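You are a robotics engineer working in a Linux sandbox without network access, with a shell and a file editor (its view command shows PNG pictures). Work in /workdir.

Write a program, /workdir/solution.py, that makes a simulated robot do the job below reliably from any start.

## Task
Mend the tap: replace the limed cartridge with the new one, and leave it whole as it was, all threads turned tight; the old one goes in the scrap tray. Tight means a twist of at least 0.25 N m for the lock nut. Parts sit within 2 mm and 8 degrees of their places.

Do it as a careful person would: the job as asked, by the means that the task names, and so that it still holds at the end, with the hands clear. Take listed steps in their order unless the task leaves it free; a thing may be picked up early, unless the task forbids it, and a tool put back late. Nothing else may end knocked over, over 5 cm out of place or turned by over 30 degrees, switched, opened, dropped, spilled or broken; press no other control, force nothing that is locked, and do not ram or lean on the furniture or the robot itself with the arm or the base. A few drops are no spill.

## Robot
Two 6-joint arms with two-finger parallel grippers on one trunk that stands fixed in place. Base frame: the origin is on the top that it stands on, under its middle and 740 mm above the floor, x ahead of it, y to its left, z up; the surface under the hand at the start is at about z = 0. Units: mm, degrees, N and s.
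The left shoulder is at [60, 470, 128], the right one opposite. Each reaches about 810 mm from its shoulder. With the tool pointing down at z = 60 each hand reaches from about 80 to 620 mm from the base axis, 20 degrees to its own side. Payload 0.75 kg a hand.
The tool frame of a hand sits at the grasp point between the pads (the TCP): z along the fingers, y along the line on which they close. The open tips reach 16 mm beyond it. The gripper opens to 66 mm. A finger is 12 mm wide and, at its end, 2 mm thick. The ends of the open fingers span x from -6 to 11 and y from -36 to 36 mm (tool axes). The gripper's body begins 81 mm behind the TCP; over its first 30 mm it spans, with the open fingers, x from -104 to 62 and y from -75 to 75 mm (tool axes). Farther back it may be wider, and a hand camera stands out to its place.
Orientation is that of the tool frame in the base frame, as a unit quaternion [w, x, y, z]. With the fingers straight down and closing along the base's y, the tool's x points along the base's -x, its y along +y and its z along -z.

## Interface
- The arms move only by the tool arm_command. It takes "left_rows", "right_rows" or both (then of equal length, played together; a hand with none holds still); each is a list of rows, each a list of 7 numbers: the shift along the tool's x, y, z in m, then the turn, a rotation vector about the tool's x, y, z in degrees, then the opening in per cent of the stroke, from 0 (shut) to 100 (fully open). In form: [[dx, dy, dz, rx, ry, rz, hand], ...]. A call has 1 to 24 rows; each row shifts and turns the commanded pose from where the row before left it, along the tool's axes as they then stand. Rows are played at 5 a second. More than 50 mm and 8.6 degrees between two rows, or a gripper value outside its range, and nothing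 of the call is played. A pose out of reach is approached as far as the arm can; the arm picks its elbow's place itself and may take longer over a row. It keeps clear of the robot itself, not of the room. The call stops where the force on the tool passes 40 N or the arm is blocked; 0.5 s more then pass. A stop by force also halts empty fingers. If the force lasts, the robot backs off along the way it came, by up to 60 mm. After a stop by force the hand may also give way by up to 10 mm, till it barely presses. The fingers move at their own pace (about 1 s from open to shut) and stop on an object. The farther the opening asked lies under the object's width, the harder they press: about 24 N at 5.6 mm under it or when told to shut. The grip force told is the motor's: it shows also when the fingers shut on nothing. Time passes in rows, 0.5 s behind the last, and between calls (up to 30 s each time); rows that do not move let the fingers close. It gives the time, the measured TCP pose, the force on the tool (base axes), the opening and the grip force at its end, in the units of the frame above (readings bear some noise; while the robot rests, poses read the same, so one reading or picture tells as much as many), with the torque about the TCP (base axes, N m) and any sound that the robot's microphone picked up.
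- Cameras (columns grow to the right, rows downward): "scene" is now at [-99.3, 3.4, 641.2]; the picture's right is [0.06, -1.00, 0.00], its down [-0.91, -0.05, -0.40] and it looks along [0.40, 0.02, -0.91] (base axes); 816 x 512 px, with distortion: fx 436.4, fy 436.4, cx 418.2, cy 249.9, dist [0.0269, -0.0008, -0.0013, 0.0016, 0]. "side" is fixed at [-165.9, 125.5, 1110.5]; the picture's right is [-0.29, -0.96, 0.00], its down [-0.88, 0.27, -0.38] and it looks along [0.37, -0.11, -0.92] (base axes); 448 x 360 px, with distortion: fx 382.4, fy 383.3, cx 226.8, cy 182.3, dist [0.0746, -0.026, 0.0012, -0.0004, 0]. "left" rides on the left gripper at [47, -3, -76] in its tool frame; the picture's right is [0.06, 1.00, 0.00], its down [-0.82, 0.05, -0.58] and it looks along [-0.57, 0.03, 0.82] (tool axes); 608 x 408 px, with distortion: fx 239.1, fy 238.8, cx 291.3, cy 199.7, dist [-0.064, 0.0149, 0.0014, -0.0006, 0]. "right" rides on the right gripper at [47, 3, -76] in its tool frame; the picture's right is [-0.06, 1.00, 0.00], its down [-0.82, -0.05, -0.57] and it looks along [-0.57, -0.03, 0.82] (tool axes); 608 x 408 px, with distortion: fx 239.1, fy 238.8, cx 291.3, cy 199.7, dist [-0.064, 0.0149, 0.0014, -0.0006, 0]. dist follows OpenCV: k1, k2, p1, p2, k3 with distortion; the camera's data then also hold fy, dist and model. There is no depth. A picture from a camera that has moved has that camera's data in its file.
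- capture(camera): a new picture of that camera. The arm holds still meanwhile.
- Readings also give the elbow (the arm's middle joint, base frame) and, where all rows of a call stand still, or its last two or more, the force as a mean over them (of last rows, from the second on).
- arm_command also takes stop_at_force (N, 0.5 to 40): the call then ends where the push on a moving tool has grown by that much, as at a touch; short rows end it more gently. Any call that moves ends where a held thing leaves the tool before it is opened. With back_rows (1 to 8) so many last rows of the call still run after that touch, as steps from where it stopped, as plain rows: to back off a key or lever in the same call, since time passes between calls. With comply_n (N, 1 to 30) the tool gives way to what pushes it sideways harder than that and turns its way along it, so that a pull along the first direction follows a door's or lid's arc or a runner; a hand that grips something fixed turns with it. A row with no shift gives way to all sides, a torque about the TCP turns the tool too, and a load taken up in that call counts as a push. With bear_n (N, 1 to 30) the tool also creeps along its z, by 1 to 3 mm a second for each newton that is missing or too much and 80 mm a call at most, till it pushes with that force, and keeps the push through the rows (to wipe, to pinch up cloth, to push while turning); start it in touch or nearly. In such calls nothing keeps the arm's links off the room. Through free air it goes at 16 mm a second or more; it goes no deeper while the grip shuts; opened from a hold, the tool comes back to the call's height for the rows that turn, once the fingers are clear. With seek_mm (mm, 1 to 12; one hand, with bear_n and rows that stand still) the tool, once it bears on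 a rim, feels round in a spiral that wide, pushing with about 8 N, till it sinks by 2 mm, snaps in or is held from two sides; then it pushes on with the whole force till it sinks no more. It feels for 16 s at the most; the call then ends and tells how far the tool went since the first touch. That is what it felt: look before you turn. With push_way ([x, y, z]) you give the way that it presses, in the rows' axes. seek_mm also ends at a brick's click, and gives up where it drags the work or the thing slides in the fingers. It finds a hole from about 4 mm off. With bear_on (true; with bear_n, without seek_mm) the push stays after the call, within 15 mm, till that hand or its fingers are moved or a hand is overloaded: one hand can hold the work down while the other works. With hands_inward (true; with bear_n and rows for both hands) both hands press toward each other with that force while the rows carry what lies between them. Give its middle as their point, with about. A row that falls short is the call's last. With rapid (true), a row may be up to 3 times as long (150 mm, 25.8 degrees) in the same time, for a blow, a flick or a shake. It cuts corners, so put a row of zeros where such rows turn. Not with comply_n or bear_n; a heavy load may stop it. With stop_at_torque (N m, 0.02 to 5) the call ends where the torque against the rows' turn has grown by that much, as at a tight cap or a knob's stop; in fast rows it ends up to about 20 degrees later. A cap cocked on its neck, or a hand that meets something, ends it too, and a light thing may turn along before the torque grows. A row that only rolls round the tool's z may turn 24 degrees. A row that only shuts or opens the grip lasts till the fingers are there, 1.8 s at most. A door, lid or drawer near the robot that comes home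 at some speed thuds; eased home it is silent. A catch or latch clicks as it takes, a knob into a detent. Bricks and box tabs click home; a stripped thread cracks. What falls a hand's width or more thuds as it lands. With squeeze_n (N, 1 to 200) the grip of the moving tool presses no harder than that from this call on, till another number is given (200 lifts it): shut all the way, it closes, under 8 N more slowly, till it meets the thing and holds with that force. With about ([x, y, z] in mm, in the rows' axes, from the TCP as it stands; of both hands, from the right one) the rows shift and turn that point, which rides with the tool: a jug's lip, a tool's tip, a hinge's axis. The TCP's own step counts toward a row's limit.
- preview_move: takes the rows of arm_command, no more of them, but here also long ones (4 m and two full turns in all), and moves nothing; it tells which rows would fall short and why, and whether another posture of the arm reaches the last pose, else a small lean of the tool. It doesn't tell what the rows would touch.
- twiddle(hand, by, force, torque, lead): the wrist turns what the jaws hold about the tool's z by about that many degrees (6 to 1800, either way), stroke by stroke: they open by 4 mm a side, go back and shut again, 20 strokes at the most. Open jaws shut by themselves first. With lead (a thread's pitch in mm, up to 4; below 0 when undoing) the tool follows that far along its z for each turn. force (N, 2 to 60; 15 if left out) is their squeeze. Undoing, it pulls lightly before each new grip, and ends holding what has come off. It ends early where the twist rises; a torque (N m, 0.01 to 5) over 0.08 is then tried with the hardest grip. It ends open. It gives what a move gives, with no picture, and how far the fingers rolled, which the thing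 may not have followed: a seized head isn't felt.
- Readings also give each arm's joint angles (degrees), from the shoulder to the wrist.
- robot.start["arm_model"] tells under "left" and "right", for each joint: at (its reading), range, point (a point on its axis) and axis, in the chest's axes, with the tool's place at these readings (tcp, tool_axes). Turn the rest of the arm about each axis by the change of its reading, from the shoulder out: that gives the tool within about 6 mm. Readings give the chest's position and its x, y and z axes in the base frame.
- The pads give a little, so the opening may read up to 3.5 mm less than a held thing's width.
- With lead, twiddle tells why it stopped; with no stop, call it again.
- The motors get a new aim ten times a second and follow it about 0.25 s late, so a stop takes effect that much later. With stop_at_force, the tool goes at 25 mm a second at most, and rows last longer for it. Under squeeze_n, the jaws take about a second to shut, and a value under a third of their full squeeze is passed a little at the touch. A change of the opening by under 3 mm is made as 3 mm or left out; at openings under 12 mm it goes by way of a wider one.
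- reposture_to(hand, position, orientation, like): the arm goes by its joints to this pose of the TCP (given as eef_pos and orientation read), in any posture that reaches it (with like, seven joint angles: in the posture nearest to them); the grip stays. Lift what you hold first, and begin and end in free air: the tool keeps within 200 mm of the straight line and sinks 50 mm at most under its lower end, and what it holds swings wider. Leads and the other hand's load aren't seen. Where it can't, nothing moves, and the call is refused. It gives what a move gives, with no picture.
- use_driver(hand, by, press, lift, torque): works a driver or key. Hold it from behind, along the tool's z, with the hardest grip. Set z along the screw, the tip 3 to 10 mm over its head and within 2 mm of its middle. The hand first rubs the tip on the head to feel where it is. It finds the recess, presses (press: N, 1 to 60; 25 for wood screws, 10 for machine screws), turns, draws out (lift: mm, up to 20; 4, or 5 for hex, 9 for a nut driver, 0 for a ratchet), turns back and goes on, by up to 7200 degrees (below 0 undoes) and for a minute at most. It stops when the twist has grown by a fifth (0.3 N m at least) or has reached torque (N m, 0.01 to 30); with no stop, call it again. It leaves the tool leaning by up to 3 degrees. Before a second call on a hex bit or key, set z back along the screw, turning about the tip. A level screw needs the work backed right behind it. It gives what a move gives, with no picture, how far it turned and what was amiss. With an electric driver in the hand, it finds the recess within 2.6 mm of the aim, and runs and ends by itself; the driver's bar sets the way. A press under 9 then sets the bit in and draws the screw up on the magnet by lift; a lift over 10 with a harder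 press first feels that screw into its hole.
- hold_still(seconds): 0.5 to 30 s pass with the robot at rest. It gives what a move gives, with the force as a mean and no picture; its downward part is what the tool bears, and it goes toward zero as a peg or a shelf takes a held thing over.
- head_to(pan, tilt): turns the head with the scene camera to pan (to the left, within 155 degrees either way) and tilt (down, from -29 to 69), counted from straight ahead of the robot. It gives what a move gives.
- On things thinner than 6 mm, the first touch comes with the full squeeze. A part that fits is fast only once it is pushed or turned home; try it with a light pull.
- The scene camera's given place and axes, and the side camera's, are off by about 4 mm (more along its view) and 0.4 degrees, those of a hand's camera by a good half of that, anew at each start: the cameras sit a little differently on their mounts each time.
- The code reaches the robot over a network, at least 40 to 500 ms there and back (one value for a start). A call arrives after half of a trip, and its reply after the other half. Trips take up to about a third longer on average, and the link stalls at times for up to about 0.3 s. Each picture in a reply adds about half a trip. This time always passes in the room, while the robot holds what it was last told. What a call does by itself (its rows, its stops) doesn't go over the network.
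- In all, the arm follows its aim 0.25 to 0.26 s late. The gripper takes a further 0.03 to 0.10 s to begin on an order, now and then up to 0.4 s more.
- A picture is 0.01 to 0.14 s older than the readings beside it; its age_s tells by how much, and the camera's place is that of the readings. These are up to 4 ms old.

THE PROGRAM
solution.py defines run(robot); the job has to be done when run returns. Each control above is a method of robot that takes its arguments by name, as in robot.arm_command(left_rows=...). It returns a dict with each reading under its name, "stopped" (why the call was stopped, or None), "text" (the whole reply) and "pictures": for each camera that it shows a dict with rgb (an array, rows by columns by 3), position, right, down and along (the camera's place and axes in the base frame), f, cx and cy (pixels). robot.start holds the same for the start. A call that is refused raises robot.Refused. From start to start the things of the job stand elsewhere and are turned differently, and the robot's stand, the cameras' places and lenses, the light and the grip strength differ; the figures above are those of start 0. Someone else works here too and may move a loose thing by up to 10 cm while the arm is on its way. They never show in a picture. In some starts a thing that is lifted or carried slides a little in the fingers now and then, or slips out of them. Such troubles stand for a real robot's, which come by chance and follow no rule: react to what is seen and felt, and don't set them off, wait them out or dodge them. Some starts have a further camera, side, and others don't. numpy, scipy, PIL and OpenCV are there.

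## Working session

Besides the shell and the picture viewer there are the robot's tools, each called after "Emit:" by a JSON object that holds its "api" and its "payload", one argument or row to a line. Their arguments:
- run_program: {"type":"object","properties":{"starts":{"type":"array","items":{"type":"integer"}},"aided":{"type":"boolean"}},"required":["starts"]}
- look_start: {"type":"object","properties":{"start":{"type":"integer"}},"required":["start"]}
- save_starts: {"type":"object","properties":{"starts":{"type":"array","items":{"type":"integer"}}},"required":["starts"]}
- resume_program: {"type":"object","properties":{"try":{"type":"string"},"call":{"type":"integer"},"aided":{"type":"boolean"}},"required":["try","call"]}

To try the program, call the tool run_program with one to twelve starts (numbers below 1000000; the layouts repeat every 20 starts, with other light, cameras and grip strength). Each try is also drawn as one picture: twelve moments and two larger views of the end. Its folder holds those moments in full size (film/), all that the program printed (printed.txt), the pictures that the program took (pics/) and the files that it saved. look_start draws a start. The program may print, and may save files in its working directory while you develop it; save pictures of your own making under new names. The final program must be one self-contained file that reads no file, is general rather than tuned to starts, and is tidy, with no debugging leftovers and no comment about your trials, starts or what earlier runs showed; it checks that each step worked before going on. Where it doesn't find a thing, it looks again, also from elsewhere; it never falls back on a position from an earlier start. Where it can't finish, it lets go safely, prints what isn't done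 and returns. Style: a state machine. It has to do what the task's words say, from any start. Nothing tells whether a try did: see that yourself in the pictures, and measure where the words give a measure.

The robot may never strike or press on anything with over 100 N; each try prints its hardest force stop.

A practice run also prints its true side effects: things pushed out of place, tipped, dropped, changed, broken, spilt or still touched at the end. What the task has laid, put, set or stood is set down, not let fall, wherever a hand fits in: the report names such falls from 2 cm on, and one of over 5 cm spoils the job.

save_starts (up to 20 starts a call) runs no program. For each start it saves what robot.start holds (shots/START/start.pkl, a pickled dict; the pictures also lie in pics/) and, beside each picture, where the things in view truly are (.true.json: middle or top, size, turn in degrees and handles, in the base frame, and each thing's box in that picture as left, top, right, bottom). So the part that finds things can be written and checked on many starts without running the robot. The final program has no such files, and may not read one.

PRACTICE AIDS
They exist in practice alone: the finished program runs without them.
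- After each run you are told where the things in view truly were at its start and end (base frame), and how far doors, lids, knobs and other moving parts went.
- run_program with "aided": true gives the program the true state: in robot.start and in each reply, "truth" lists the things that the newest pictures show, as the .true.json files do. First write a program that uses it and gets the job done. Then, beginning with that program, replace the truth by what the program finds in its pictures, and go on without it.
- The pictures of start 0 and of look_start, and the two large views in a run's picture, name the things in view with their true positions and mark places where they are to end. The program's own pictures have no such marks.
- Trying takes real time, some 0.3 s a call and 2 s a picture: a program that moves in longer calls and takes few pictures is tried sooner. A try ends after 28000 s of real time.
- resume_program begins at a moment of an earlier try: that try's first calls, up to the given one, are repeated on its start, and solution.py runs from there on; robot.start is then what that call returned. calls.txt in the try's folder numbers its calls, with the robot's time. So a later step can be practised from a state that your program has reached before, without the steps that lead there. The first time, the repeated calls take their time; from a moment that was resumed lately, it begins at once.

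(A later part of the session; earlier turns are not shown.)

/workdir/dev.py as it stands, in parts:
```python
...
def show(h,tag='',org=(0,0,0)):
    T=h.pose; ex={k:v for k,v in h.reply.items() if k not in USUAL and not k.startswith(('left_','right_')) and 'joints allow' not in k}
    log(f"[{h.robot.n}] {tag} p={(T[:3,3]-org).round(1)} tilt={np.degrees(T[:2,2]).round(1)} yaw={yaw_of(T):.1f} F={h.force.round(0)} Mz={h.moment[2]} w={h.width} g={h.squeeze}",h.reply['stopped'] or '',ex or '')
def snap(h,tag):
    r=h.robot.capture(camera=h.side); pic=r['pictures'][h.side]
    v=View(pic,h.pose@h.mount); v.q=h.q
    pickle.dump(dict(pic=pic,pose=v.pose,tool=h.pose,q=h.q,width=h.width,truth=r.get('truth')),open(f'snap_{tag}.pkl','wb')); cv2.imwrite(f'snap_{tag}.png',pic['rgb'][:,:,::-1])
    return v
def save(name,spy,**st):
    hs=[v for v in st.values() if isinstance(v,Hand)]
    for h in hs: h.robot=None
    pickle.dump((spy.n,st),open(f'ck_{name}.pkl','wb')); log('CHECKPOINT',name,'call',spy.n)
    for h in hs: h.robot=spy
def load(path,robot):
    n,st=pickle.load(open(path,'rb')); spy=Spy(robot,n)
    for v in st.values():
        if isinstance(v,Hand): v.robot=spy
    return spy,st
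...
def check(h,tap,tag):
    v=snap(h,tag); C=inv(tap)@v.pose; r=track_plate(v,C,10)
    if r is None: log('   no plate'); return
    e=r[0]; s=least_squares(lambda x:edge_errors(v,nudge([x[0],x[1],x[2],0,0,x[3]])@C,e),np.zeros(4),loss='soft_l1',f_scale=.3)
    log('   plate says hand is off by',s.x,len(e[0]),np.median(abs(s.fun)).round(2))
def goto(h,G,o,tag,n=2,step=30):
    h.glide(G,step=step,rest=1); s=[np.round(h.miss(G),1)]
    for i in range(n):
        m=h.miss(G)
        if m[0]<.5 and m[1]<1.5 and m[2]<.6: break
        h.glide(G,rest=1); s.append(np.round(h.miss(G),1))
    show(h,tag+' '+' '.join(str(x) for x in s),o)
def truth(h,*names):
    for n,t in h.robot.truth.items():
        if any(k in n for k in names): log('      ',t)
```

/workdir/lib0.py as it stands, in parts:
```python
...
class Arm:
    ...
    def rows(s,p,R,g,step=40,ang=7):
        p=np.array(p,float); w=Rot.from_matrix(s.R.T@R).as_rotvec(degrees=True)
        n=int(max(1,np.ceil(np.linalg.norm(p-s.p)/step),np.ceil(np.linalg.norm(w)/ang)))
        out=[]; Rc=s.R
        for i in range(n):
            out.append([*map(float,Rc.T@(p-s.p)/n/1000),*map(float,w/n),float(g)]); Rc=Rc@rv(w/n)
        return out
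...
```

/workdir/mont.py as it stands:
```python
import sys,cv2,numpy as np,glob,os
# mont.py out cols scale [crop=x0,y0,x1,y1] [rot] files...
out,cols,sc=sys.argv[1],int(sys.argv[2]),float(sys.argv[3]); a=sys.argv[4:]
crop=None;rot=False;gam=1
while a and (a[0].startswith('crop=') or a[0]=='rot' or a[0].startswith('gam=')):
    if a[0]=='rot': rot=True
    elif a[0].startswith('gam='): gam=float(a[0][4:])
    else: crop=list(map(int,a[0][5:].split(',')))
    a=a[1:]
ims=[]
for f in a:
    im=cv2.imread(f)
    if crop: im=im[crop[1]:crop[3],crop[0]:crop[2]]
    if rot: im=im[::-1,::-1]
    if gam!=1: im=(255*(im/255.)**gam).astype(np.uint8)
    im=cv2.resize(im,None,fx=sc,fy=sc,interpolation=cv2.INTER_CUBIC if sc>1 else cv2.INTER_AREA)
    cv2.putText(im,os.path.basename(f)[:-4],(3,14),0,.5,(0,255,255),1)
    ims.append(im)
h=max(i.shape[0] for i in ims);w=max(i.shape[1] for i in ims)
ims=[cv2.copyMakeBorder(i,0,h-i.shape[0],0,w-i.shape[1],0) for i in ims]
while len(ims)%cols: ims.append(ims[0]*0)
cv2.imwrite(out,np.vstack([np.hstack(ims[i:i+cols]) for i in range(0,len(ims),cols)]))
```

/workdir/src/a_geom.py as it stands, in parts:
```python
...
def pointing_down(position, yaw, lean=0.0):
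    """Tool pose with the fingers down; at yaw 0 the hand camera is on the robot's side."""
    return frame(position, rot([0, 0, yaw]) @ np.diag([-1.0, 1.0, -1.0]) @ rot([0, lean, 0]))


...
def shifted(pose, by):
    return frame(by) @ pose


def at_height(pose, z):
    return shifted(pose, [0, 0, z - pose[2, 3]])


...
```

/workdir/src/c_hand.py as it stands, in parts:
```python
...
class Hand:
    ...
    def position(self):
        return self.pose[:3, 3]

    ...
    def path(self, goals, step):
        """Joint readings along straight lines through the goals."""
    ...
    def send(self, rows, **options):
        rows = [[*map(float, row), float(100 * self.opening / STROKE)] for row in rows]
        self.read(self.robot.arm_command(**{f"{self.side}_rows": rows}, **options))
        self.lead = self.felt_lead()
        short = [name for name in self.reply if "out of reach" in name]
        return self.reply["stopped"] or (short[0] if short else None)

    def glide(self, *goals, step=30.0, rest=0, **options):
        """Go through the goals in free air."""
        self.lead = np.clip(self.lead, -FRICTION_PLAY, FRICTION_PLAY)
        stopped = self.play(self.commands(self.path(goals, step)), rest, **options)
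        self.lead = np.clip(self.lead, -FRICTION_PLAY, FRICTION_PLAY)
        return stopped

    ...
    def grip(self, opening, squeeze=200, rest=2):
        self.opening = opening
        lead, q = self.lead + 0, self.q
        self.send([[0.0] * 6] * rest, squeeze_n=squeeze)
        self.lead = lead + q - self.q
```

View /workdir/v/a.png

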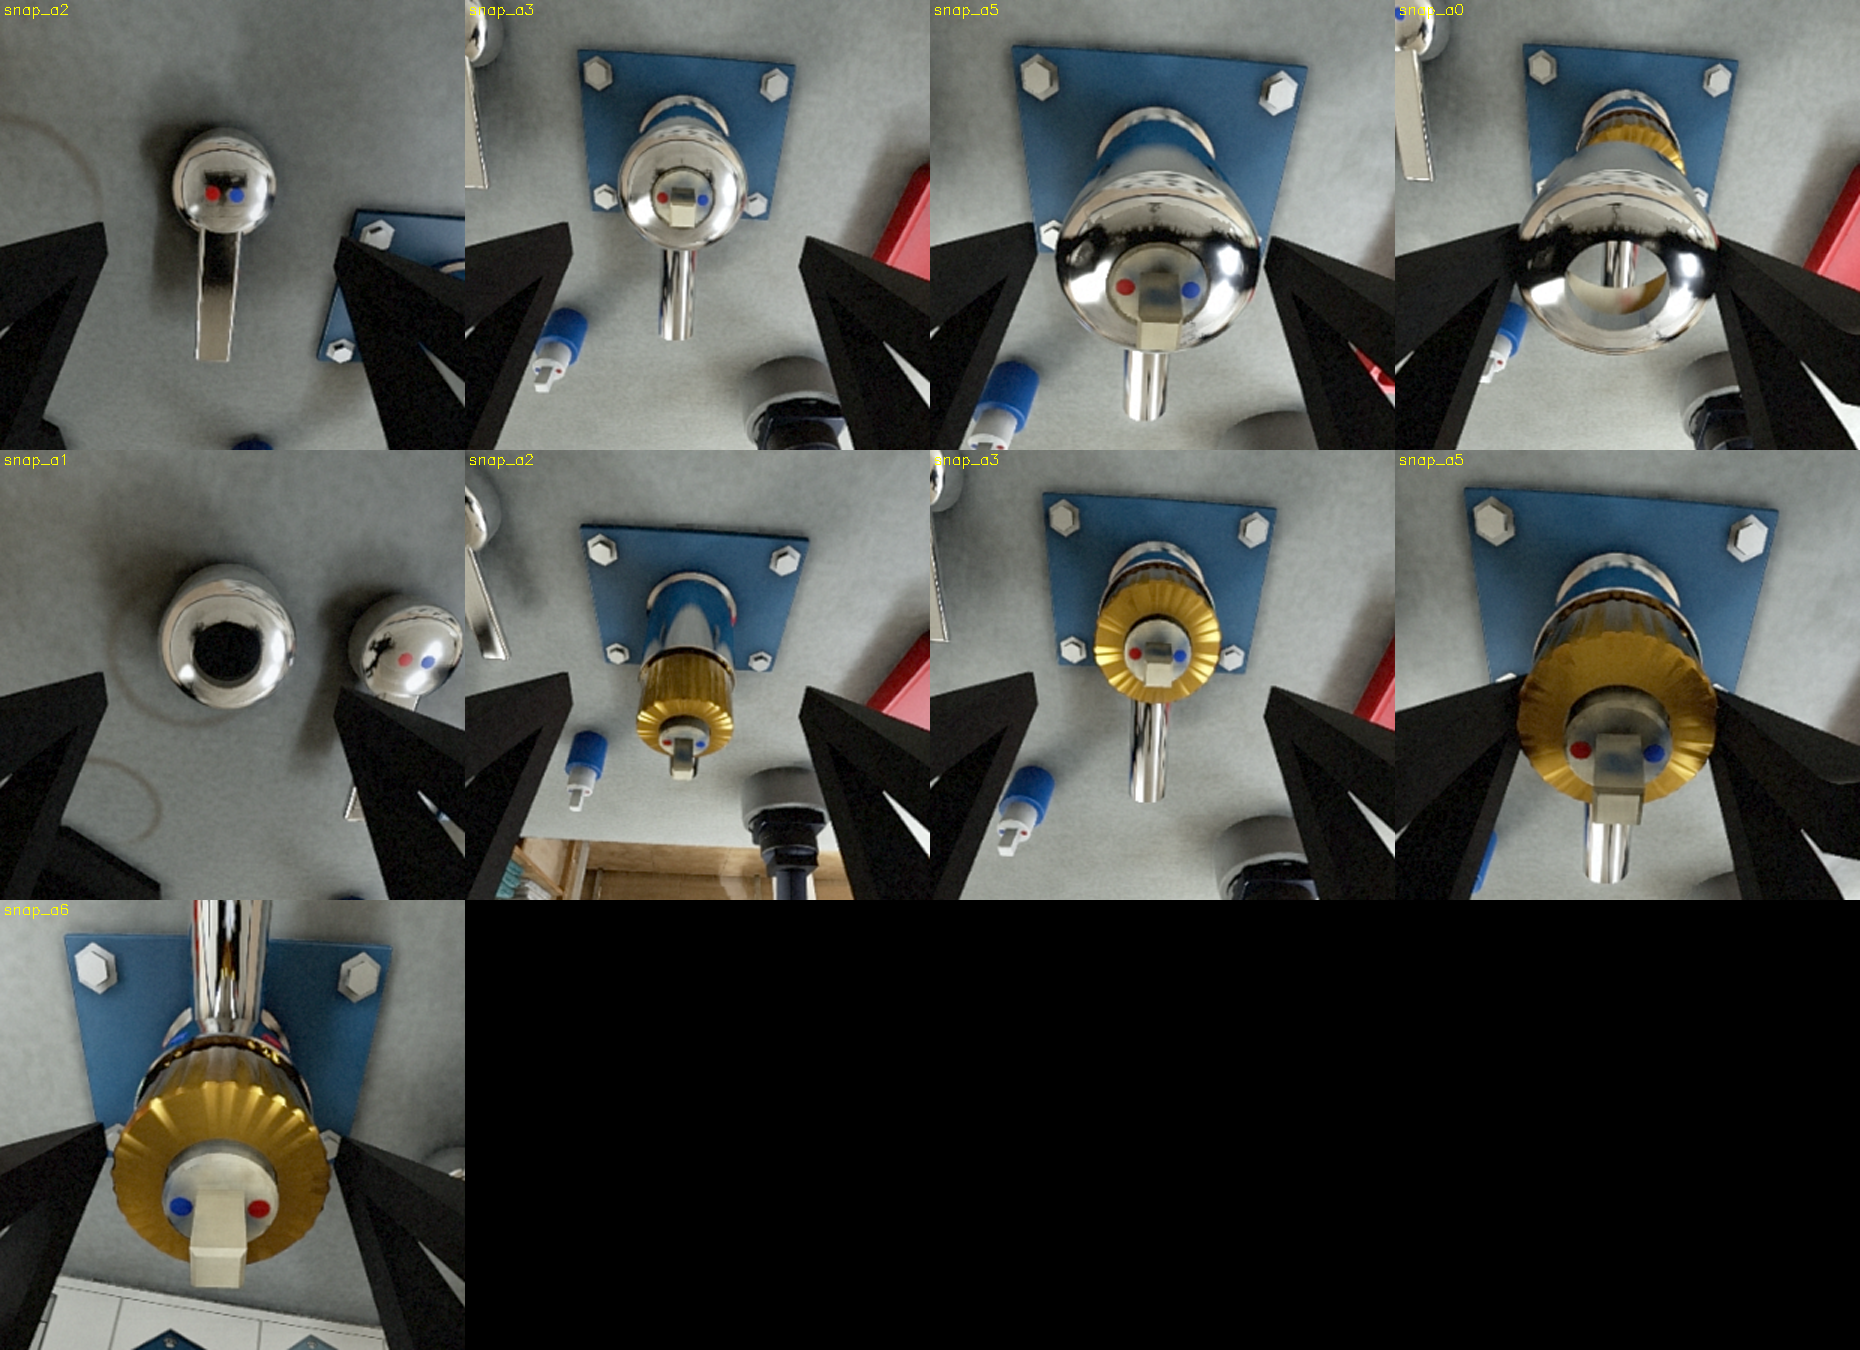

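```bash
cd /workdir; cat >> dev.py <<'EOF'
def roll(h,by,step=8,**k):
    # by: clockwise from above positive (about tool z)
    n=int(np.ceil(abs(by)/step)); rows=[[0,0,0,0,0,by/n]]*n
    for i in range(0,n,24):
        s=h.send(rows[i:i+24],**k)
        if s: return s
EOF
cat > solution.py <<'EOF'
import sys; sys.path.insert(0,'/workdir')
from dev import *
def run(robot):
    spy,st=load('/workdir/runs/008_start12/ck_nut.pkl',robot); h,tap=st['h'],st['tap']; o=tap[:3,3]
    P=lambda x,y,z,yaw,lean=0: tap@pointing_down([x,y,z],yaw,lean)
    z=100
    for k in range(8):
        goto(h,P(-.8,-.6,z,-210),o,'start',n=1)
        h.grip(0,rest=4); show(h,'shut',o)
        if k==0:
            for j in range(6): roll(h,-3,3); show(h,'r',o)
            roll(h,-72,12); show(h,'r',o)
        else: roll(h,-90,15); show(h,'r',o)
        roll(h,-180,15); show(h,'r',o); z0=h.position[2]
        h.glide(shifted(h.pose,[0,0,4]),rest=1); show(h,'pull',o)
        check(h,tap,f'a{k}'); truth(h,'nut','ring')
        if h.position[2]>z0+2.5: break
        h.glide(at_height(h.pose,z0),rest=1)
        h.grip(66,rest=2); z+=1
    save('free',spy,h=h,tap=tap)
EOF
```

```text
(no output)
```

Emit:
{"api": "resume_program", "payload": {
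  "try": "008_start12",
  "call": 119,
  "aided": true
}}

```text
start 12: the program ran to its end; ended at 234 s after 53 calls; force stops 0; side effects: mx nut is still touched; picture: runs/009_start12/film.png
truly, at the start (base frame, mm): cartridge middle [82.0, 215.0, 40.0], turned 89.0 degrees; dome cover middle [238.0, 120.0, 95.0], turned -90.0 degrees; tap lever middle [204.0, 120.0, 132.0], turned -90.0 degrees; scrap tray top [168.0, -110.0, 4.0], turned -97.0 degrees; toilet roll middle [418.0, -500.0, 49.0], turned -11.0 degrees; leaflet middle [507.0, 131.0, 133.0], turned -102.0 degrees; airer arm middle [498.0, -220.0, 6.0], turned 6.0 degrees
truly, at the end (base frame, mm): cartridge middle [82.0, 215.0, 40.0], turned 89.0 degrees; pressure ring middle [237.0, 121.0, 100.0], turned -90.0 degrees; dome cover middle [299.0, 329.0, 19.0], turned -89.0 degrees; tap lever middle [265.0, 250.0, 17.0], turned -91.0 degrees; lock nut middle [237.0, 120.0, 101.0], turned -177.0 degrees; limed cartridge middle [238.0, 120.0, 93.0], turned -89.0 degrees; scrap tray top [168.0, -110.0, 4.0], turned -97.0 degrees; leaflet middle [507.0, 131.0, 133.0], turned -102.0 degrees; scrap tray middle [168.0, -110.0, 15.0], turned -97.0 degrees; toilet roll middle [418.0, -500.0, 49.0], turned -11.0 degrees; airer arm middle [498.0, -220.0, 6.0], turned 6.0 degrees
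```

```bash
cd /workdir; R=$(ls -d runs/*/ | tail -1); cat ${R}out.txt | sed "s/'size.*'yaw'/yaw/"
```

```text
[121] start [2.3 1.6 0.4] [1.2 2.1 0.3] p=[-2.  -0.5 97.9] tilt=[0.1 0.2] yaw=149.5 F=[-2.  4. -0.] Mz=-0.05 w=65.9 g=0.1  
[122] shut p=[-1.6 -0.3 97.9] tilt=[-0.2  0.1] yaw=149.5 F=[-2.  3.  2.] Mz=0.02 w=46.7 g=33.1  
[123] r p=[-1.6 -0.4 97.9] tilt=[-0.2  0.1] yaw=151.5 F=[-2.  2.  1.] Mz=-0.28 w=46.7 g=32.7  
[124] r p=[-1.8 -0.5 97.9] tilt=[-0.1  0.1] yaw=154.6 F=[-3.  4. -1.] Mz=-0.26 w=46.7 g=32.9  
[125] r p=[-1.8 -0.6 97.9] tilt=[-0.1  0.1] yaw=157.2 F=[-2.  4.  0.] Mz=-0.18 w=46.7 g=33.1  
[126] r p=[-1.9 -0.8 97.9] tilt=[-0.1  0.1] yaw=160.5 F=[-2.  4.  1.] Mz=-0.22 w=46.7 g=32.9  
[127] r p=[-1.9 -1.  98. ] tilt=[-0.2  0.2] yaw=163.9 F=[-2.  4.  0.] Mz=-0.19 w=46.7 g=32.9  
[128] r p=[-2.  -1.3 98.3] tilt=[-0.2  0.2] yaw=167.0 F=[-1.  1.  1.] Mz=-0.09 w=46.7 g=32.5  
[129] r p=[-0.5 -4.4 98.4] tilt=[ 0.2 -0.5] yaw=-121.4 F=[ 0. -2. -1.] Mz=-0.11 w=46.7 g=32.6  
[130] r p=[ 2.4  0.5 99.2] tilt=[0.2 0.4] yaw=58.9 F=[1. 2. 3.] Mz=-0.17 w=46.7 g=31.8  
[131] pull p=[ 2.4  0.5 99.3] tilt=[0.1 0.4] yaw=59.3 F=[  1.   1. -17.] Mz=-0.11 w=46.7 g=32.3  
   plate says hand is off by [-0.83  0.47  0.44 -0.01] 46 0.17
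       {'name': 'pressure ring', 'centre': [238.0, 120.0, 100.0], yaw: -90.0, 'tilt': 0, 'foot_top_z': [95.0, 104.0]}
       {'name': 'lock nut', 'centre': [238.0, 120.0, 94.0], yaw: -178.0, 'tilt': 0, 'foot_top_z': [79.0, 109.0]}
[137] start [4.  5.9 1.1] [0.6 1.4 0.3] p=[ -1.3  -0.4 102.4] tilt=[ 0.  -0.3] yaw=149.7 F=[0. 0. 2.] Mz=0.07 w=65.7 g=0.1  
[138] shut p=[ -1.3  -0.4 102.3] tilt=[ 0.  -0.3] yaw=149.6 F=[0. 1. 2.] Mz=0.1 w=46.5 g=32.5  
[139] r p=[ -0.3  -4.1 102.4] tilt=[ 0.6 -1.1] yaw=-121.5 F=[ 2. -2.  0.] Mz=-0.11 w=46.7 g=32.8  
[140] r p=[  2.   -0.  103.3] tilt=[ 0.5 -0.2] yaw=58.4 F=[ 3. -1.  8.] Mz=-0.17 w=46.7 g=32.8  
[141] pull p=[  2.    0.1 103.4] tilt=[ 0.5 -0.2] yaw=59.1 F=[  4.  -1. -16.] Mz=-0.12 w=46.5 g=32.9  
   plate says hand is off by [-0.49  0.39  0.33 -0.16] 50 0.2
       {'name': 'pressure ring', 'centre': [238.0, 120.0, 100.0], yaw: -90.0, 'tilt': 0, 'foot_top_z': [95.0, 104.0]}
       {'name': 'lock nut', 'centre': [238.0, 120.0, 95.0], yaw: 93.0, 'tilt': 0, 'foot_top_z': [80.0, 110.0]}
[147] start [3.  2.9 0.9] [1.6 1.9 0.4] p=[ -1.5  -2.  103.9] tilt=[ 0.  -0.4] yaw=149.9 F=[-1. -1.  1.] Mz=0.11 w=65.5 g=0.0  
[148] shut p=[ -0.7  -0.7 103.2] tilt=[ 0.1 -0.1] yaw=149.5 F=[-2.  0.  4.] Mz=0.08 w=46.5 g=32.9  
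[149] r p=[  0.1  -3.6 103.3] tilt=[ 0.4 -0.7] yaw=-121.5 F=[-0. -2. -0.] Mz=-0.14 w=46.7 g=32.7  
[150] r p=[  1.9  -0.4 103.7] tilt=[0.3 0.1] yaw=59.3 F=[-0.  0.  5.] Mz=-0.13 w=46.5 g=32.2  
[151] pull p=[  1.9  -0.2 103.9] tilt=[0.3 0.1] yaw=59.7 F=[  2.  -1. -13.] Mz=-0.06 w=46.5 g=32.6  
   plate says hand is off by [-0.52  0.27  0.14 -0.2 ] 50 0.22
       {'name': 'pressure ring', 'centre': [238.0, 120.0, 100.0], yaw: -90.0, 'tilt': 0, 'foot_top_z': [95.0, 104.0]}
       {'name': 'lock nut', 'centre': [238.0, 120.0, 96.0], yaw: 3.0, 'tilt': 0, 'foot_top_z': [81.0, 111.0]}
[157] start [2.5 2.  0.5] [0.7 0.6 0.3] p=[ -0.4  -0.  102.4] tilt=[-0.1 -0.1] yaw=149.6 F=[-0. -1.  1.] Mz=-0.04 w=65.5 g=0.1  
[158] shut p=[ -0.8  -0.6 102.1] tilt=[-0.1 -0.2] yaw=149.6 F=[ 0. -3.  2.] Mz=-0.07 w=46.5 g=32.4  
[159] r p=[  0.1  -3.6 102.6] tilt=[ 0.3 -0.9] yaw=-121.2 F=[ 2. -6. -0.] Mz=-0.09 w=46.7 g=33.4  
[160] r p=[  2.1  -0.4 102.9] tilt=[ 0.2 -0.2] yaw=59.1 F=[ 1. -3.  5.] Mz=-0.14 w=46.5 g=32.6  
[161] pull p=[  2.   -0.2 103. ] tilt=[ 0.1 -0.1] yaw=59.4 F=[  2.  -3. -17.] Mz=-0.08 w=46.5 g=33.0  
   plate says hand is off by [-0.91  0.35  0.43  0.24] 48 0.15
       {'name': 'pressure ring', 'centre': [238.0, 120.0, 100.0], yaw: -90.0, 'tilt': 0, 'foot_top_z': [95.0, 104.0]}
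       {'name': 'lock nut', 'centre': [238.0, 120.0, 97.0], yaw: -87.0, 'tilt': 0, 'foot_top_z': [82.0, 112.0]}
[167] start [1.5 1.7 0.6] [0.8 0.3 0.3] p=[ -1.2   0.1 104.3] tilt=[0.1 0. ] yaw=149.5 F=[-0. -0.  1.] Mz=0.03 w=65.5 g=0.1  
[168] shut p=[ -1.2  -0.5 104.2] tilt=[ 0.2 -0.1] yaw=149.5 F=[-1.  2.  1.] Mz=-0.01 w=46.5 g=33.5  
[169] r p=[ -0.5  -3.5 105. ] tilt=[ 0.4 -0.7] yaw=-121.2 F=[-0. -1. -0.] Mz=-0.05 w=46.5 g=32.6  
[170] r p=[  2.2   0.  104.6] tilt=[ 0.4 -0.1] yaw=59.0 F=[ 2. -0.  6.] Mz=-0.13 w=46.5 g=32.9  
[171] pull p=[  1.5   0.4 107.5] tilt=[0.1 0.3] yaw=59.3 F=[ 2.  0. -5.] Mz=-0.06 w=46.5 g=33.3  
   plate says hand is off by [-0.55  0.39  0.57 -0.12] 47 0.15
       {'name': 'pressure ring', 'centre': [237.0, 121.0, 100.0], yaw: -90.0, 'tilt': 0, 'foot_top_z': [95.0, 104.0]}
       {'name': 'lock nut', 'centre': [237.0, 120.0, 101.0], yaw: -177.0, 'tilt': 1, 'foot_top_z': [85.0, 116.0]}
CHECKPOINT free call 172
```

```bash
cd /workdir; cat > solution.py <<'EOF'
import sys; sys.path.insert(0,'/workdir')
from dev import *
def run(robot):
    spy,st=load('/workdir/runs/009_start12/ck_free.pkl',robot); h,tap=st['h'],st['tap']; tap=shifted(tap,[.5,-1.2,0]); o=tap[:3,3]
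    P=lambda x,y,z,yaw,lean=0: tap@pointing_down([x,y,z],yaw,lean)
    h.glide(at_height(h.pose,165),step=4,rest=1); show(h,'up',o); snap(h,'a0'); truth(h,'nut','ring')
    h.glide(P(-20,210,165,-180),rest=1); snap(h,'a1'); goto(h,P(-20,210,35,-180),o,'low',n=1)
    h.glide(P(-20,210,12,-180),step=2,stop_at_force=4); show(h,'touch',o)
    h.grip(66,rest=4)
    h.glide(P(-20,210,80,-180),step=10,rest=1); snap(h,'a2'); truth(h,'nut')
    h.glide(P(-20,210,175,-180),P(70,0,160,-180,-20),rest=2); check(h,tap,'a3')
    h.glide(P(100,0,150,-180,-40),rest=2); check(h,tap,'a4')
    h.glide(P(0,0,165,-180),P(0,0,165,-90),rest=2); check(h,tap,'a5')
    h.glide(P(0,0,165,0),rest=2); check(h,tap,'a6')
    goto(h,P(0,0,160,-180),o,'tap',n=1); check(h,tap,'a7'); goto(h,P(0,0,130,-180),o,'tap',step=10,n=1)
    goto(h,P(0,0,111,-180),o,'ring',n=0,step=5); check(h,tap,'a8'); truth(h,'ring','lim')
    save('ring',spy,h=h,tap=tap)
    h.grip(0,rest=4,squeeze=12); show(h,'shut',o); check(h,tap,'a9')
    for z in (115,120,130,160): h.glide(P(0,0,z,-180),step=3,rest=1); show(h,'up',o)
    snap(h,'b0'); truth(h,'ring','lim')
    h.glide(P(-90,180,160,-180),rest=1); goto(h,P(-90,180,30,-180),o,'low',n=1)
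    h.glide(P(-90,180,8,-180),step=2,stop_at_force=4); show(h,'touch',o); snap(h,'b1')
    h.grip(50,rest=2)
    h.glide(P(-90,180,70,-180),step=10,rest=1); snap(h,'b2'); truth(h,'ring')
    h.glide(P(-90,180,170,-180)); goto(h,P(0,0,160,-180),o,'tap',n=1); check(h,tap,'b3'); goto(h,P(0,0,135,-180),o,'tap',step=10,n=1)
    goto(h,P(0,0,113,-180),o,'cart',n=0,step=5); check(h,tap,'b4'); truth(h,'lim')
    save('cart',spy,h=h,tap=tap)
    h.grip(0,rest=4); show(h,'shut',o); check(h,tap,'b5')
    for z in (116,119,122,126,130,140,150,170): h.glide(P(0,0,z,-180),step=3,rest=1); show(h,'up',o)
    snap(h,'b6'); truth(h,'lim')
    save('cartup',spy,h=h,tap=tap)
EOF
```

```text
(no output)
```

Emit:
{"api": "resume_program", "payload": {
  "try": "009_start12",
  "call": 172,
  "aided": true
}}

```text
start 12: the program ran to its end; ended at 329 s after 61 calls; force stops 0; side effects: mx limed is still touched; picture: runs/010_start12/film.png
truly, at the start (base frame, mm): cartridge middle [82.0, 215.0, 40.0], turned 89.0 degrees; dome cover middle [238.0, 120.0, 95.0], turned -90.0 degrees; tap lever middle [204.0, 120.0, 132.0], turned -90.0 degrees; scrap tray top [168.0, -110.0, 4.0], turned -97.0 degrees; toilet roll middle [418.0, -500.0, 49.0], turned -11.0 degrees; leaflet middle [507.0, 131.0, 133.0], turned -102.0 degrees; airer arm middle [498.0, -220.0, 6.0], turned 6.0 degrees
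truly, at the end (base frame, mm): cartridge middle [82.0, 215.0, 40.0], turned 89.0 degrees; pressure ring middle [150.0, 305.0, 5.0], turned -90.0 degrees; dome cover middle [299.0, 329.0, 19.0], turned -89.0 degrees; tap lever middle [265.0, 250.0, 17.0], turned -91.0 degrees; lock nut middle [221.0, 334.0, 15.0], turned -56.0 degrees; limed cartridge middle [243.0, 121.0, 154.0], turned -89.0 degrees; scrap tray top [168.0, -110.0, 4.0], turned -97.0 degrees; leaflet middle [507.0, 131.0, 133.0], turned -102.0 degrees; scrap tray middle [168.0, -110.0, 15.0], turned -97.0 degrees; toilet roll middle [418.0, -500.0, 49.0], turned -11.0 degrees; airer arm middle [498.0, -220.0, 6.0], turned 6.0 degrees
```

```bash
cd /workdir; R=$(ls -d runs/*/ | tail -1); cat ${R}out.txt | sed "s/'size.*'yaw'/yaw/; s/stopped in row.*/STOP/"; python3 mont.py v/a.png 5 1.3 gam=0.7 crop=150,0,440,300 $R/snap_a[0-9].png $R/snap_b[02356].png
```

```text
[173] up p=[ -0.3   1.3 164.4] tilt=[0.1 0.2] yaw=59.3 F=[ 0. -0. -4.] Mz=-0.03 w=46.5 g=32.8  
       {'name': 'pressure ring', 'centre': [237.0, 120.0, 100.0], yaw: -90.0, 'tilt': 0, 'foot_top_z': [95.0, 104.0]}
       {'name': 'lock nut', 'centre': [235.0, 120.0, 157.0], yaw: -177.0, 'tilt': 1, 'foot_top_z': [142.0, 173.0]}
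[179] low [3.3 1.2 0.7] [3.  2.4 0.7] p=[-20.9 212.6  32.6] tilt=[-0.4  0.5] yaw=179.9 F=[-3.  2. -1.] Mz=0.02 w=46.5 g=32.9  
[180] touch p=[-21.7 212.9  24.2] tilt=[-0.6  0.5] yaw=-179.8 F=[-1.  0.  0.] Mz=0.03 w=46.5 g=32.8 STOP
       {'name': 'lock nut', 'centre': [221.0, 334.0, 15.0], yaw: -56.0, 'tilt': 0, 'foot_top_z': [0.0, 30.0]}
   plate says hand is off by [ 0.38 -1.54  1.56  0.08] 83 0.14
   plate says hand is off by [-0.12 -1.63  2.57  0.22] 85 0.12
   plate says hand is off by [ 0.12 -1.21 -0.79  0.19] 82 0.19
   plate says hand is off by [ 0.15 -1.07 -0.22  0.1 ] 91 0.19
[194] tap [1.4 3.1 0.6] [0.3 2.5 0.3] p=[ -0.3   0.  157.5] tilt=[-0.1  0.3] yaw=179.9 F=[ 3. -5.  1.] Mz=0.07 w=65.5 g=0.0  
   plate says hand is off by [ 0.3  -1.07 -0.5  -0.1 ] 99 0.17
[197] tap [0.9 0.4 0.2] [1.  1.5 0.3] p=[  0.3   0.9 128.5] tilt=[-0.   0.3] yaw=179.6 F=[ 3. -5.  0.] Mz=-0.03 w=65.5 g=0.0  
[198] ring [0.1 0.3 0.2] p=[  0.1   0.  110.7] tilt=[0.1 0.1] yaw=-180.0 F=[1. 0. 2.] Mz=-0.04 w=65.5 g=0.1  
   plate says hand is off by [ 0.43 -0.94 -0.42  0.05] 91 0.18
       {'name': 'pressure ring', 'centre': [237.0, 120.0, 100.0], yaw: -90.0, 'tilt': 0, 'foot_top_z': [95.0, 104.0]}
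       {'name': 'limed cartridge', 'centre': [238.0, 120.0, 93.0], yaw: -89.0, 'tilt': 0, 'foot_top_z': [54.0, 133.0]}
CHECKPOINT ring call 199
[200] shut p=[ -0.4   0.  108.8] tilt=[0.  0.2] yaw=-179.8 F=[ 2. -1.  1.] Mz=0.02 w=34.4 g=9.8  
   plate says hand is off by [ 0.54 -0.75 -0.55  0.07] 82 0.15
[202] up p=[ -0.6   0.3 113.3] tilt=[-0.1  0.2] yaw=-180.0 F=[ 0. -1. -4.] Mz=0.05 w=34.4 g=9.9  
[203] up p=[  0.4  -0.2 120.5] tilt=[-0.  -0.1] yaw=180.0 F=[-1. -1. -3.] Mz=0.08 w=34.4 g=9.7  
[204] up p=[ -0.3   0.7 129.5] tilt=[ 0.1 -0.2] yaw=179.8 F=[-0. -1. -3.] Mz=0.08 w=34.4 g=9.8  
[205] up p=[  0.4  -1.1 162.9] tilt=[ 0.1 -0.3] yaw=179.7 F=[ 0. -1. -2.] Mz=0.07 w=34.4 g=9.4  
       {'name': 'pressure ring', 'centre': [238.0, 120.0, 154.0], yaw: -90.0, 'tilt': 0, 'foot_top_z': [149.0, 158.0]}
       {'name': 'limed cartridge', 'centre': [238.0, 120.0, 93.0], yaw: -89.0, 'tilt': 0, 'foot_top_z': [54.0, 133.0]}
[209] low [3.7 1.8 0.2] [1.6 2.  0.4] p=[-90.2 181.7  28. ] tilt=[0.  0.1] yaw=-179.8 F=[0. 3. 1.] Mz=-0.06 w=34.4 g=9.8  
[210] touch p=[-90.6 182.1  15.7] tilt=[-0.4  0.8] yaw=-179.7 F=[ 0. -1. -0.] Mz=0.05 w=34.4 g=10.5 STOP
       {'name': 'pressure ring', 'centre': [150.0, 305.0, 5.0], yaw: -90.0, 'tilt': 0, 'foot_top_z': [0.0, 9.0]}
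[217] tap [1.7 1.  0.1] [0.9 1.  0.3] p=[  0.7  -0.6 161. ] tilt=[-0.1  0.2] yaw=179.9 F=[ 1. -1. -0.] Mz=-0.06 w=50.4 g=0.0  
   plate says hand is off by [ 0.27 -1.11 -0.23 -0.03] 100 0.18
[220] tap [2.1 0.8 0.4] [0.4 0.5 0.2] p=[ -0.3   0.2 134.5] tilt=[-0.1  0.1] yaw=179.8 F=[ 4. -4.  0.] Mz=-0.09 w=50.4 g=0.0  
[221] cart [0.9 0.6 0.1] p=[ -0.8   0.4 112.4] tilt=[-0.1 -0.1] yaw=179.8 F=[ 1. -0.  2.] Mz=0.07 w=50.4 g=0.0  
   plate says hand is off by [ 0.63 -0.56 -0.6   0.09] 84 0.19
       {'name': 'limed cartridge', 'centre': [238.0, 120.0, 93.0], yaw: -89.0, 'tilt': 0, 'foot_top_z': [54.0, 133.0]}
CHECKPOINT cart call 222
[223] shut p=[ -1.4   0.1 111.9] tilt=[-0.2 -0.1] yaw=179.7 F=[-0. -1.  5.] Mz=0.05 w=22.6 g=33.4  
   plate says hand is off by [ 0.67 -0.96 -0.4   0.12] 84 0.16
[225] up p=[ -1.2  -0.2 114.7] tilt=[-0.2  0.1] yaw=179.7 F=[-2.  0. -4.] Mz=0.03 w=22.6 g=33.2  
[226] up p=[ -0.5  -0.3 118.9] tilt=[-0.3  0.3] yaw=179.7 F=[-1. -1. -3.] Mz=-0.02 w=22.6 g=32.8  
[227] up p=[ -0.7  -0.4 120.6] tilt=[-0.2  0.1] yaw=179.7 F=[-1. -3. -3.] Mz=-0.05 w=22.6 g=33.1  
[228] up p=[ -0.9  -0.3 126.4] tilt=[ 0.  -0.2] yaw=-180.0 F=[-2. -1. -5.] Mz=-0.02 w=22.6 g=33.3  
[229] up p=[ -0.7  -0.3 129.6] tilt=[-0.1 -0.1] yaw=180.0 F=[-3. -0. -4.] Mz=0.12 w=22.6 g=32.7  
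[230] up p=[ -0.6  -0.2 142.7] tilt=[ 0.  -0.2] yaw=179.8 F=[-2. -0. -4.] Mz=0.09 w=22.6 g=33.4  
[231] up p=[  4.5   1.9 153.2] tilt=[ 0.8 -0.2] yaw=180.0 F=[-1. -1. -3.] Mz=0.11 w=22.6 g=33.4  
[232] up p=[  3.8   0.9 172.4] tilt=[ 0.7 -0.4] yaw=-180.0 F=[ 1. -0. -4.] Mz=-0.07 w=22.6 g=33.3  
       {'name': 'limed cartridge', 'centre': [243.0, 121.0, 154.0], yaw: -89.0, 'tilt': 1, 'foot_top_z': [114.0, 194.0]}
CHECKPOINT cartup call 233
```

View /workdir/v/a.png

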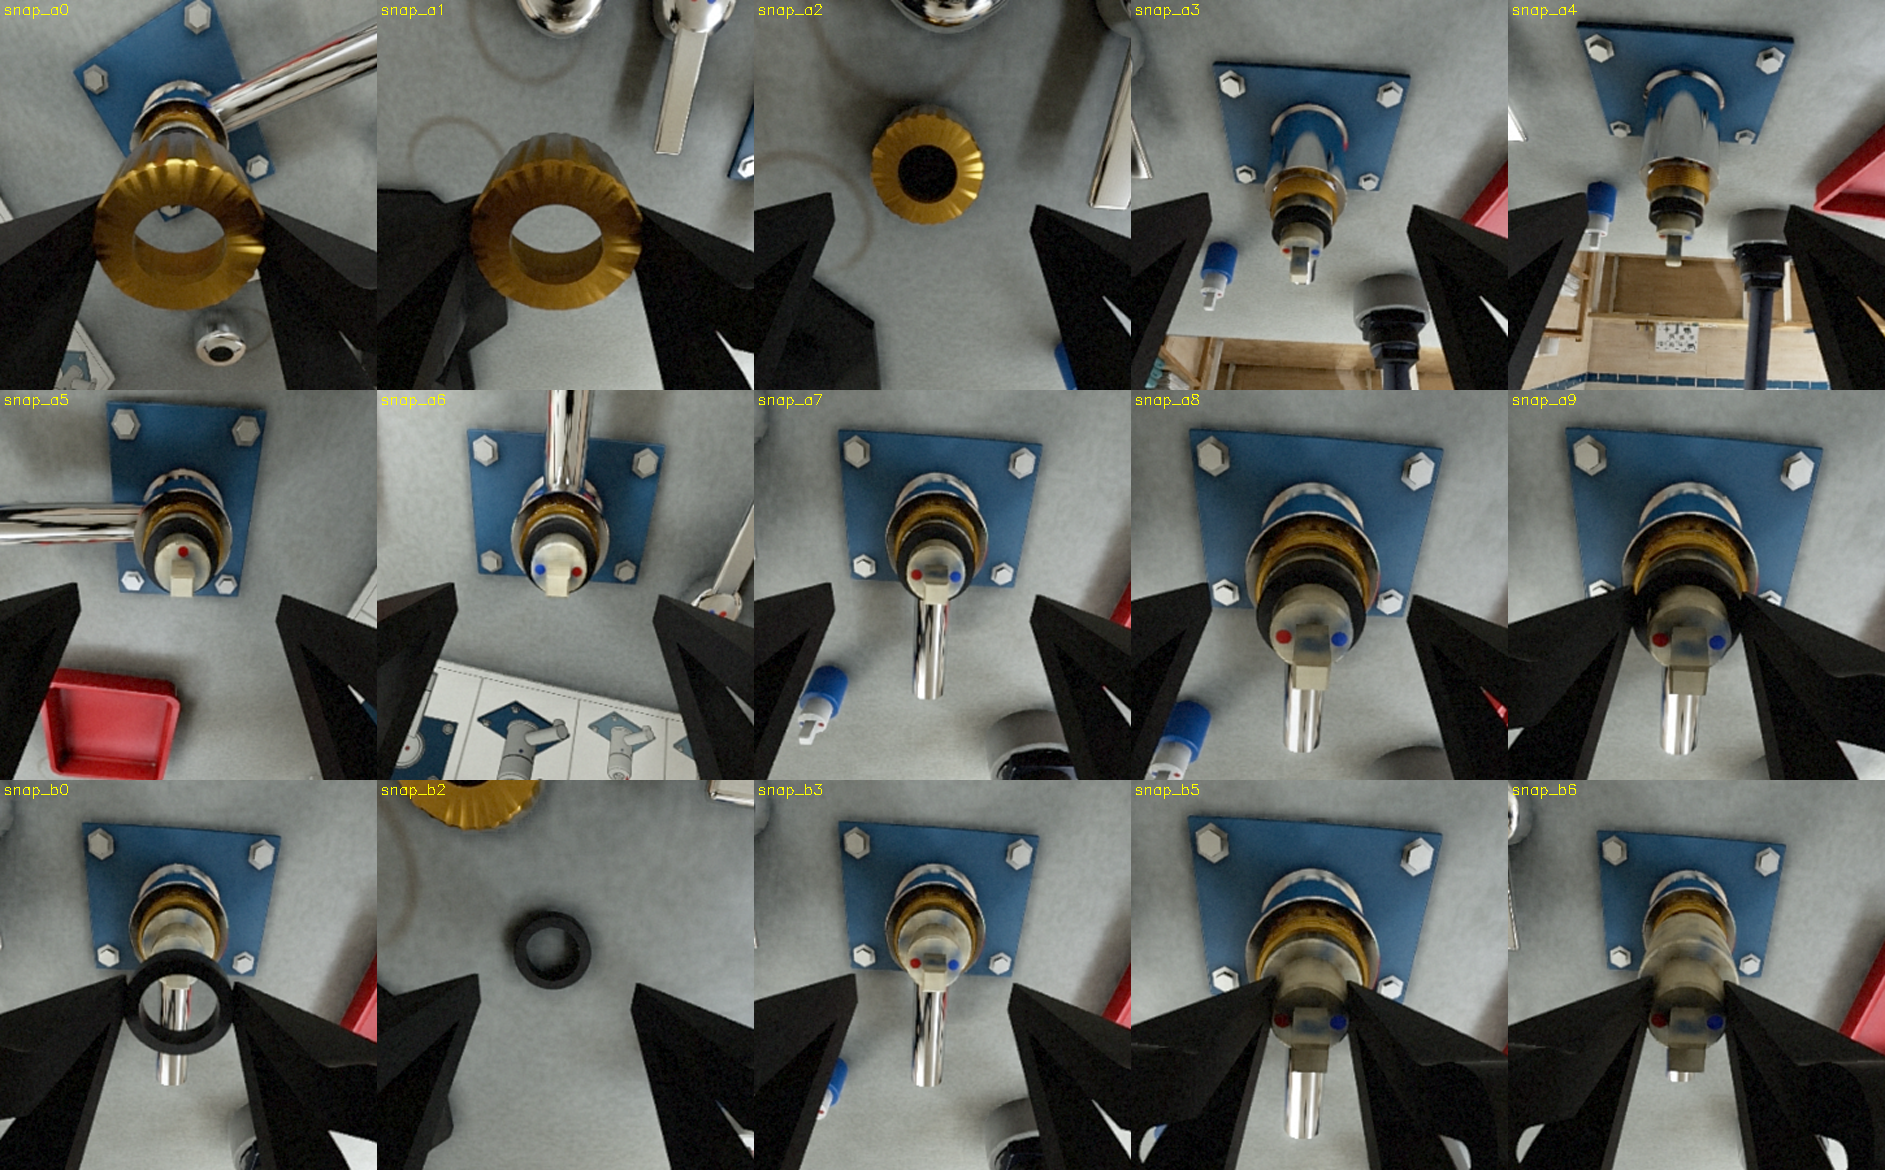

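```bash
cd /workdir; cat > solution.py <<'EOF'
import sys; sys.path.insert(0,'/workdir')
from dev import *
def run(robot):
    spy,st=load('/workdir/runs/010_start12/ck_cartup.pkl',robot); h,tap=st['h'],st['tap']; o=tap[:3,3]
    P=lambda x,y,z,yaw,lean=0: tap@pointing_down([x,y,z],yaw,lean)
    h.glide(P(20,-110,172,-180),rest=1); goto(h,P(20,-110,70,-180),o,'low',n=1)
    h.glide(P(20,-110,50,-180),step=2,stop_at_force=4); show(h,'touch',o)
    h.grip(66,rest=4)
    h.glide(P(20,-110,110,-180),step=10,rest=1); snap(h,'a0'); truth(h,'lim')
    h.glide(P(20,-110,175,-180),P(0,0,160,-180),rest=2); check(h,tap,'a1')
    h.glide(P(-45,0,115,-180),rest=2); check(h,tap,'a2')
    h.glide(P(-15,0,105,-180,15),rest=2); check(h,tap,'a3')
    h.glide(P(0,0,125,-180),rest=2); check(h,tap,'a4')
    h.glide(P(30,0,115,-180,-25),rest=2); check(h,tap,'a5')
    h.glide(P(0,0,130,-90),rest=2); check(h,tap,'a6')
    h.glide(P(0,0,130,0),rest=2); check(h,tap,'a7')
    c=np.array([82,215,0])
    Q=lambda x,y,z,yaw,lean=0: pointing_down(c+[x,y,z],yaw,lean)
    h.glide(P(0,0,160,0),Q(0,0,160,0),rest=2); snap(h,'b0')
    h.glide(Q(0,0,110,0),rest=2); snap(h,'b1')
    h.glide(Q(30,0,110,0),rest=2); snap(h,'b2')
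    h.glide(Q(0,0,110,-90),rest=2); snap(h,'b3')
    h.glide(Q(0,50,70,-90,-30),rest=2); snap(h,'b4')
    h.glide(Q(0,20,100,-90),Q(0,0,110,-180),rest=2); snap(h,'b5')
    h.glide(Q(40,0,50,-180,-40),rest=2); snap(h,'b6')
    h.glide(Q(20,0,100,-180),Q(0,0,110,0),rest=2); truth(h,'cartridge')
    save('new',spy,h=h,tap=tap)
EOF
```

```text
(no output)
```

Emit:
{"api": "resume_program", "payload": {
  "try": "010_start12",
  "call": 233,
  "aided": true
}}

```text
start 12: the program ran to its end; ended at 389 s after 37 calls; force stops 0; side effects: none; picture: runs/011_start12/film.png
truly, at the start (base frame, mm): cartridge middle [82.0, 215.0, 40.0], turned 89.0 degrees; dome cover middle [238.0, 120.0, 95.0], turned -90.0 degrees; tap lever middle [204.0, 120.0, 132.0], turned -90.0 degrees; scrap tray top [168.0, -110.0, 4.0], turned -97.0 degrees; toilet roll middle [418.0, -500.0, 49.0], turned -11.0 degrees; leaflet middle [507.0, 131.0, 133.0], turned -102.0 degrees; airer arm middle [498.0, -220.0, 6.0], turned 6.0 degrees
truly, at the end (base frame, mm): cartridge middle [82.0, 215.0, 40.0], turned 89.0 degrees; pressure ring middle [150.0, 305.0, 5.0], turned -90.0 degrees; dome cover middle [299.0, 329.0, 19.0], turned -89.0 degrees; tap lever middle [265.0, 250.0, 17.0], turned -91.0 degrees; lock nut middle [221.0, 334.0, 15.0], turned -56.0 degrees; limed cartridge middle [258.0, 11.0, 40.0], turned -89.0 degrees; scrap tray top [168.0, -110.0, 4.0], turned -97.0 degrees; toilet roll middle [418.0, -500.0, 49.0], turned -11.0 degrees; scrap tray middle [168.0, -110.0, 15.0], turned -97.0 degrees; leaflet middle [507.0, 131.0, 133.0], turned -102.0 degrees; airer arm middle [498.0, -220.0, 6.0], turned 6.0 degrees
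```

```bash
cd /workdir; R=$(ls -d runs/*/ | tail -1); cat ${R}out.txt | sed "s/'size.*'yaw'/yaw/; s/stopped in row.*/STOP/"; python3 mont.py v/a.png 4 2 gam=0.7 crop=175,10,410,260 $R/snap_a[023457].png $R/snap_b[123456].png
```

```text
[236] low [3.6 3.  0.6] [1.3 2.1 0.4] p=[  19.8 -108.8   67.9] tilt=[-0.1  0.4] yaw=179.9 F=[ 2. -5. -0.] Mz=0.03 w=22.6 g=33.4  
[237] touch p=[  19.5 -109.    56.5] tilt=[-0.  -0.1] yaw=179.9 F=[ 1. -2.  2.] Mz=0.01 w=22.6 g=32.8 STOP
       {'name': 'limed cartridge', 'centre': [258.0, 11.0, 40.0], yaw: -89.0, 'tilt': 0, 'foot_top_z': [0.0, 80.0]}
   plate says hand is off by [ 0.34 -0.86 -0.32 -0.01] 102 0.18
   plate says hand is off by [ 0.43  0.13 -0.86 -0.01] 68 0.2
   plate says hand is off by [ 1.4  -0.77 -0.18 -0.1 ] 95 0.23
   plate says hand is off by [ 0.66 -0.88 -0.41  0.09] 94 0.18
   plate says hand is off by [-0.39 -0.75  0.21  0.  ] 57 0.2
   plate says hand is off by [ 0.45 -0.92 -0.49  0.19] 72 0.19
   plate says hand is off by [-0.2  -0.64 -0.24  0.08] 90 0.24
       {'name': 'cartridge', 'centre': [82.0, 215.0, 40.0], yaw: 89.0, 'tilt': 0, 'foot_top_z': [0.0, 80.0]}
       {'name': 'limed cartridge', 'centre': [258.0, 11.0, 40.0], yaw: -89.0, 'tilt': 0, 'foot_top_z': [0.0, 80.0]}
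CHECKPOINT new call 270
```

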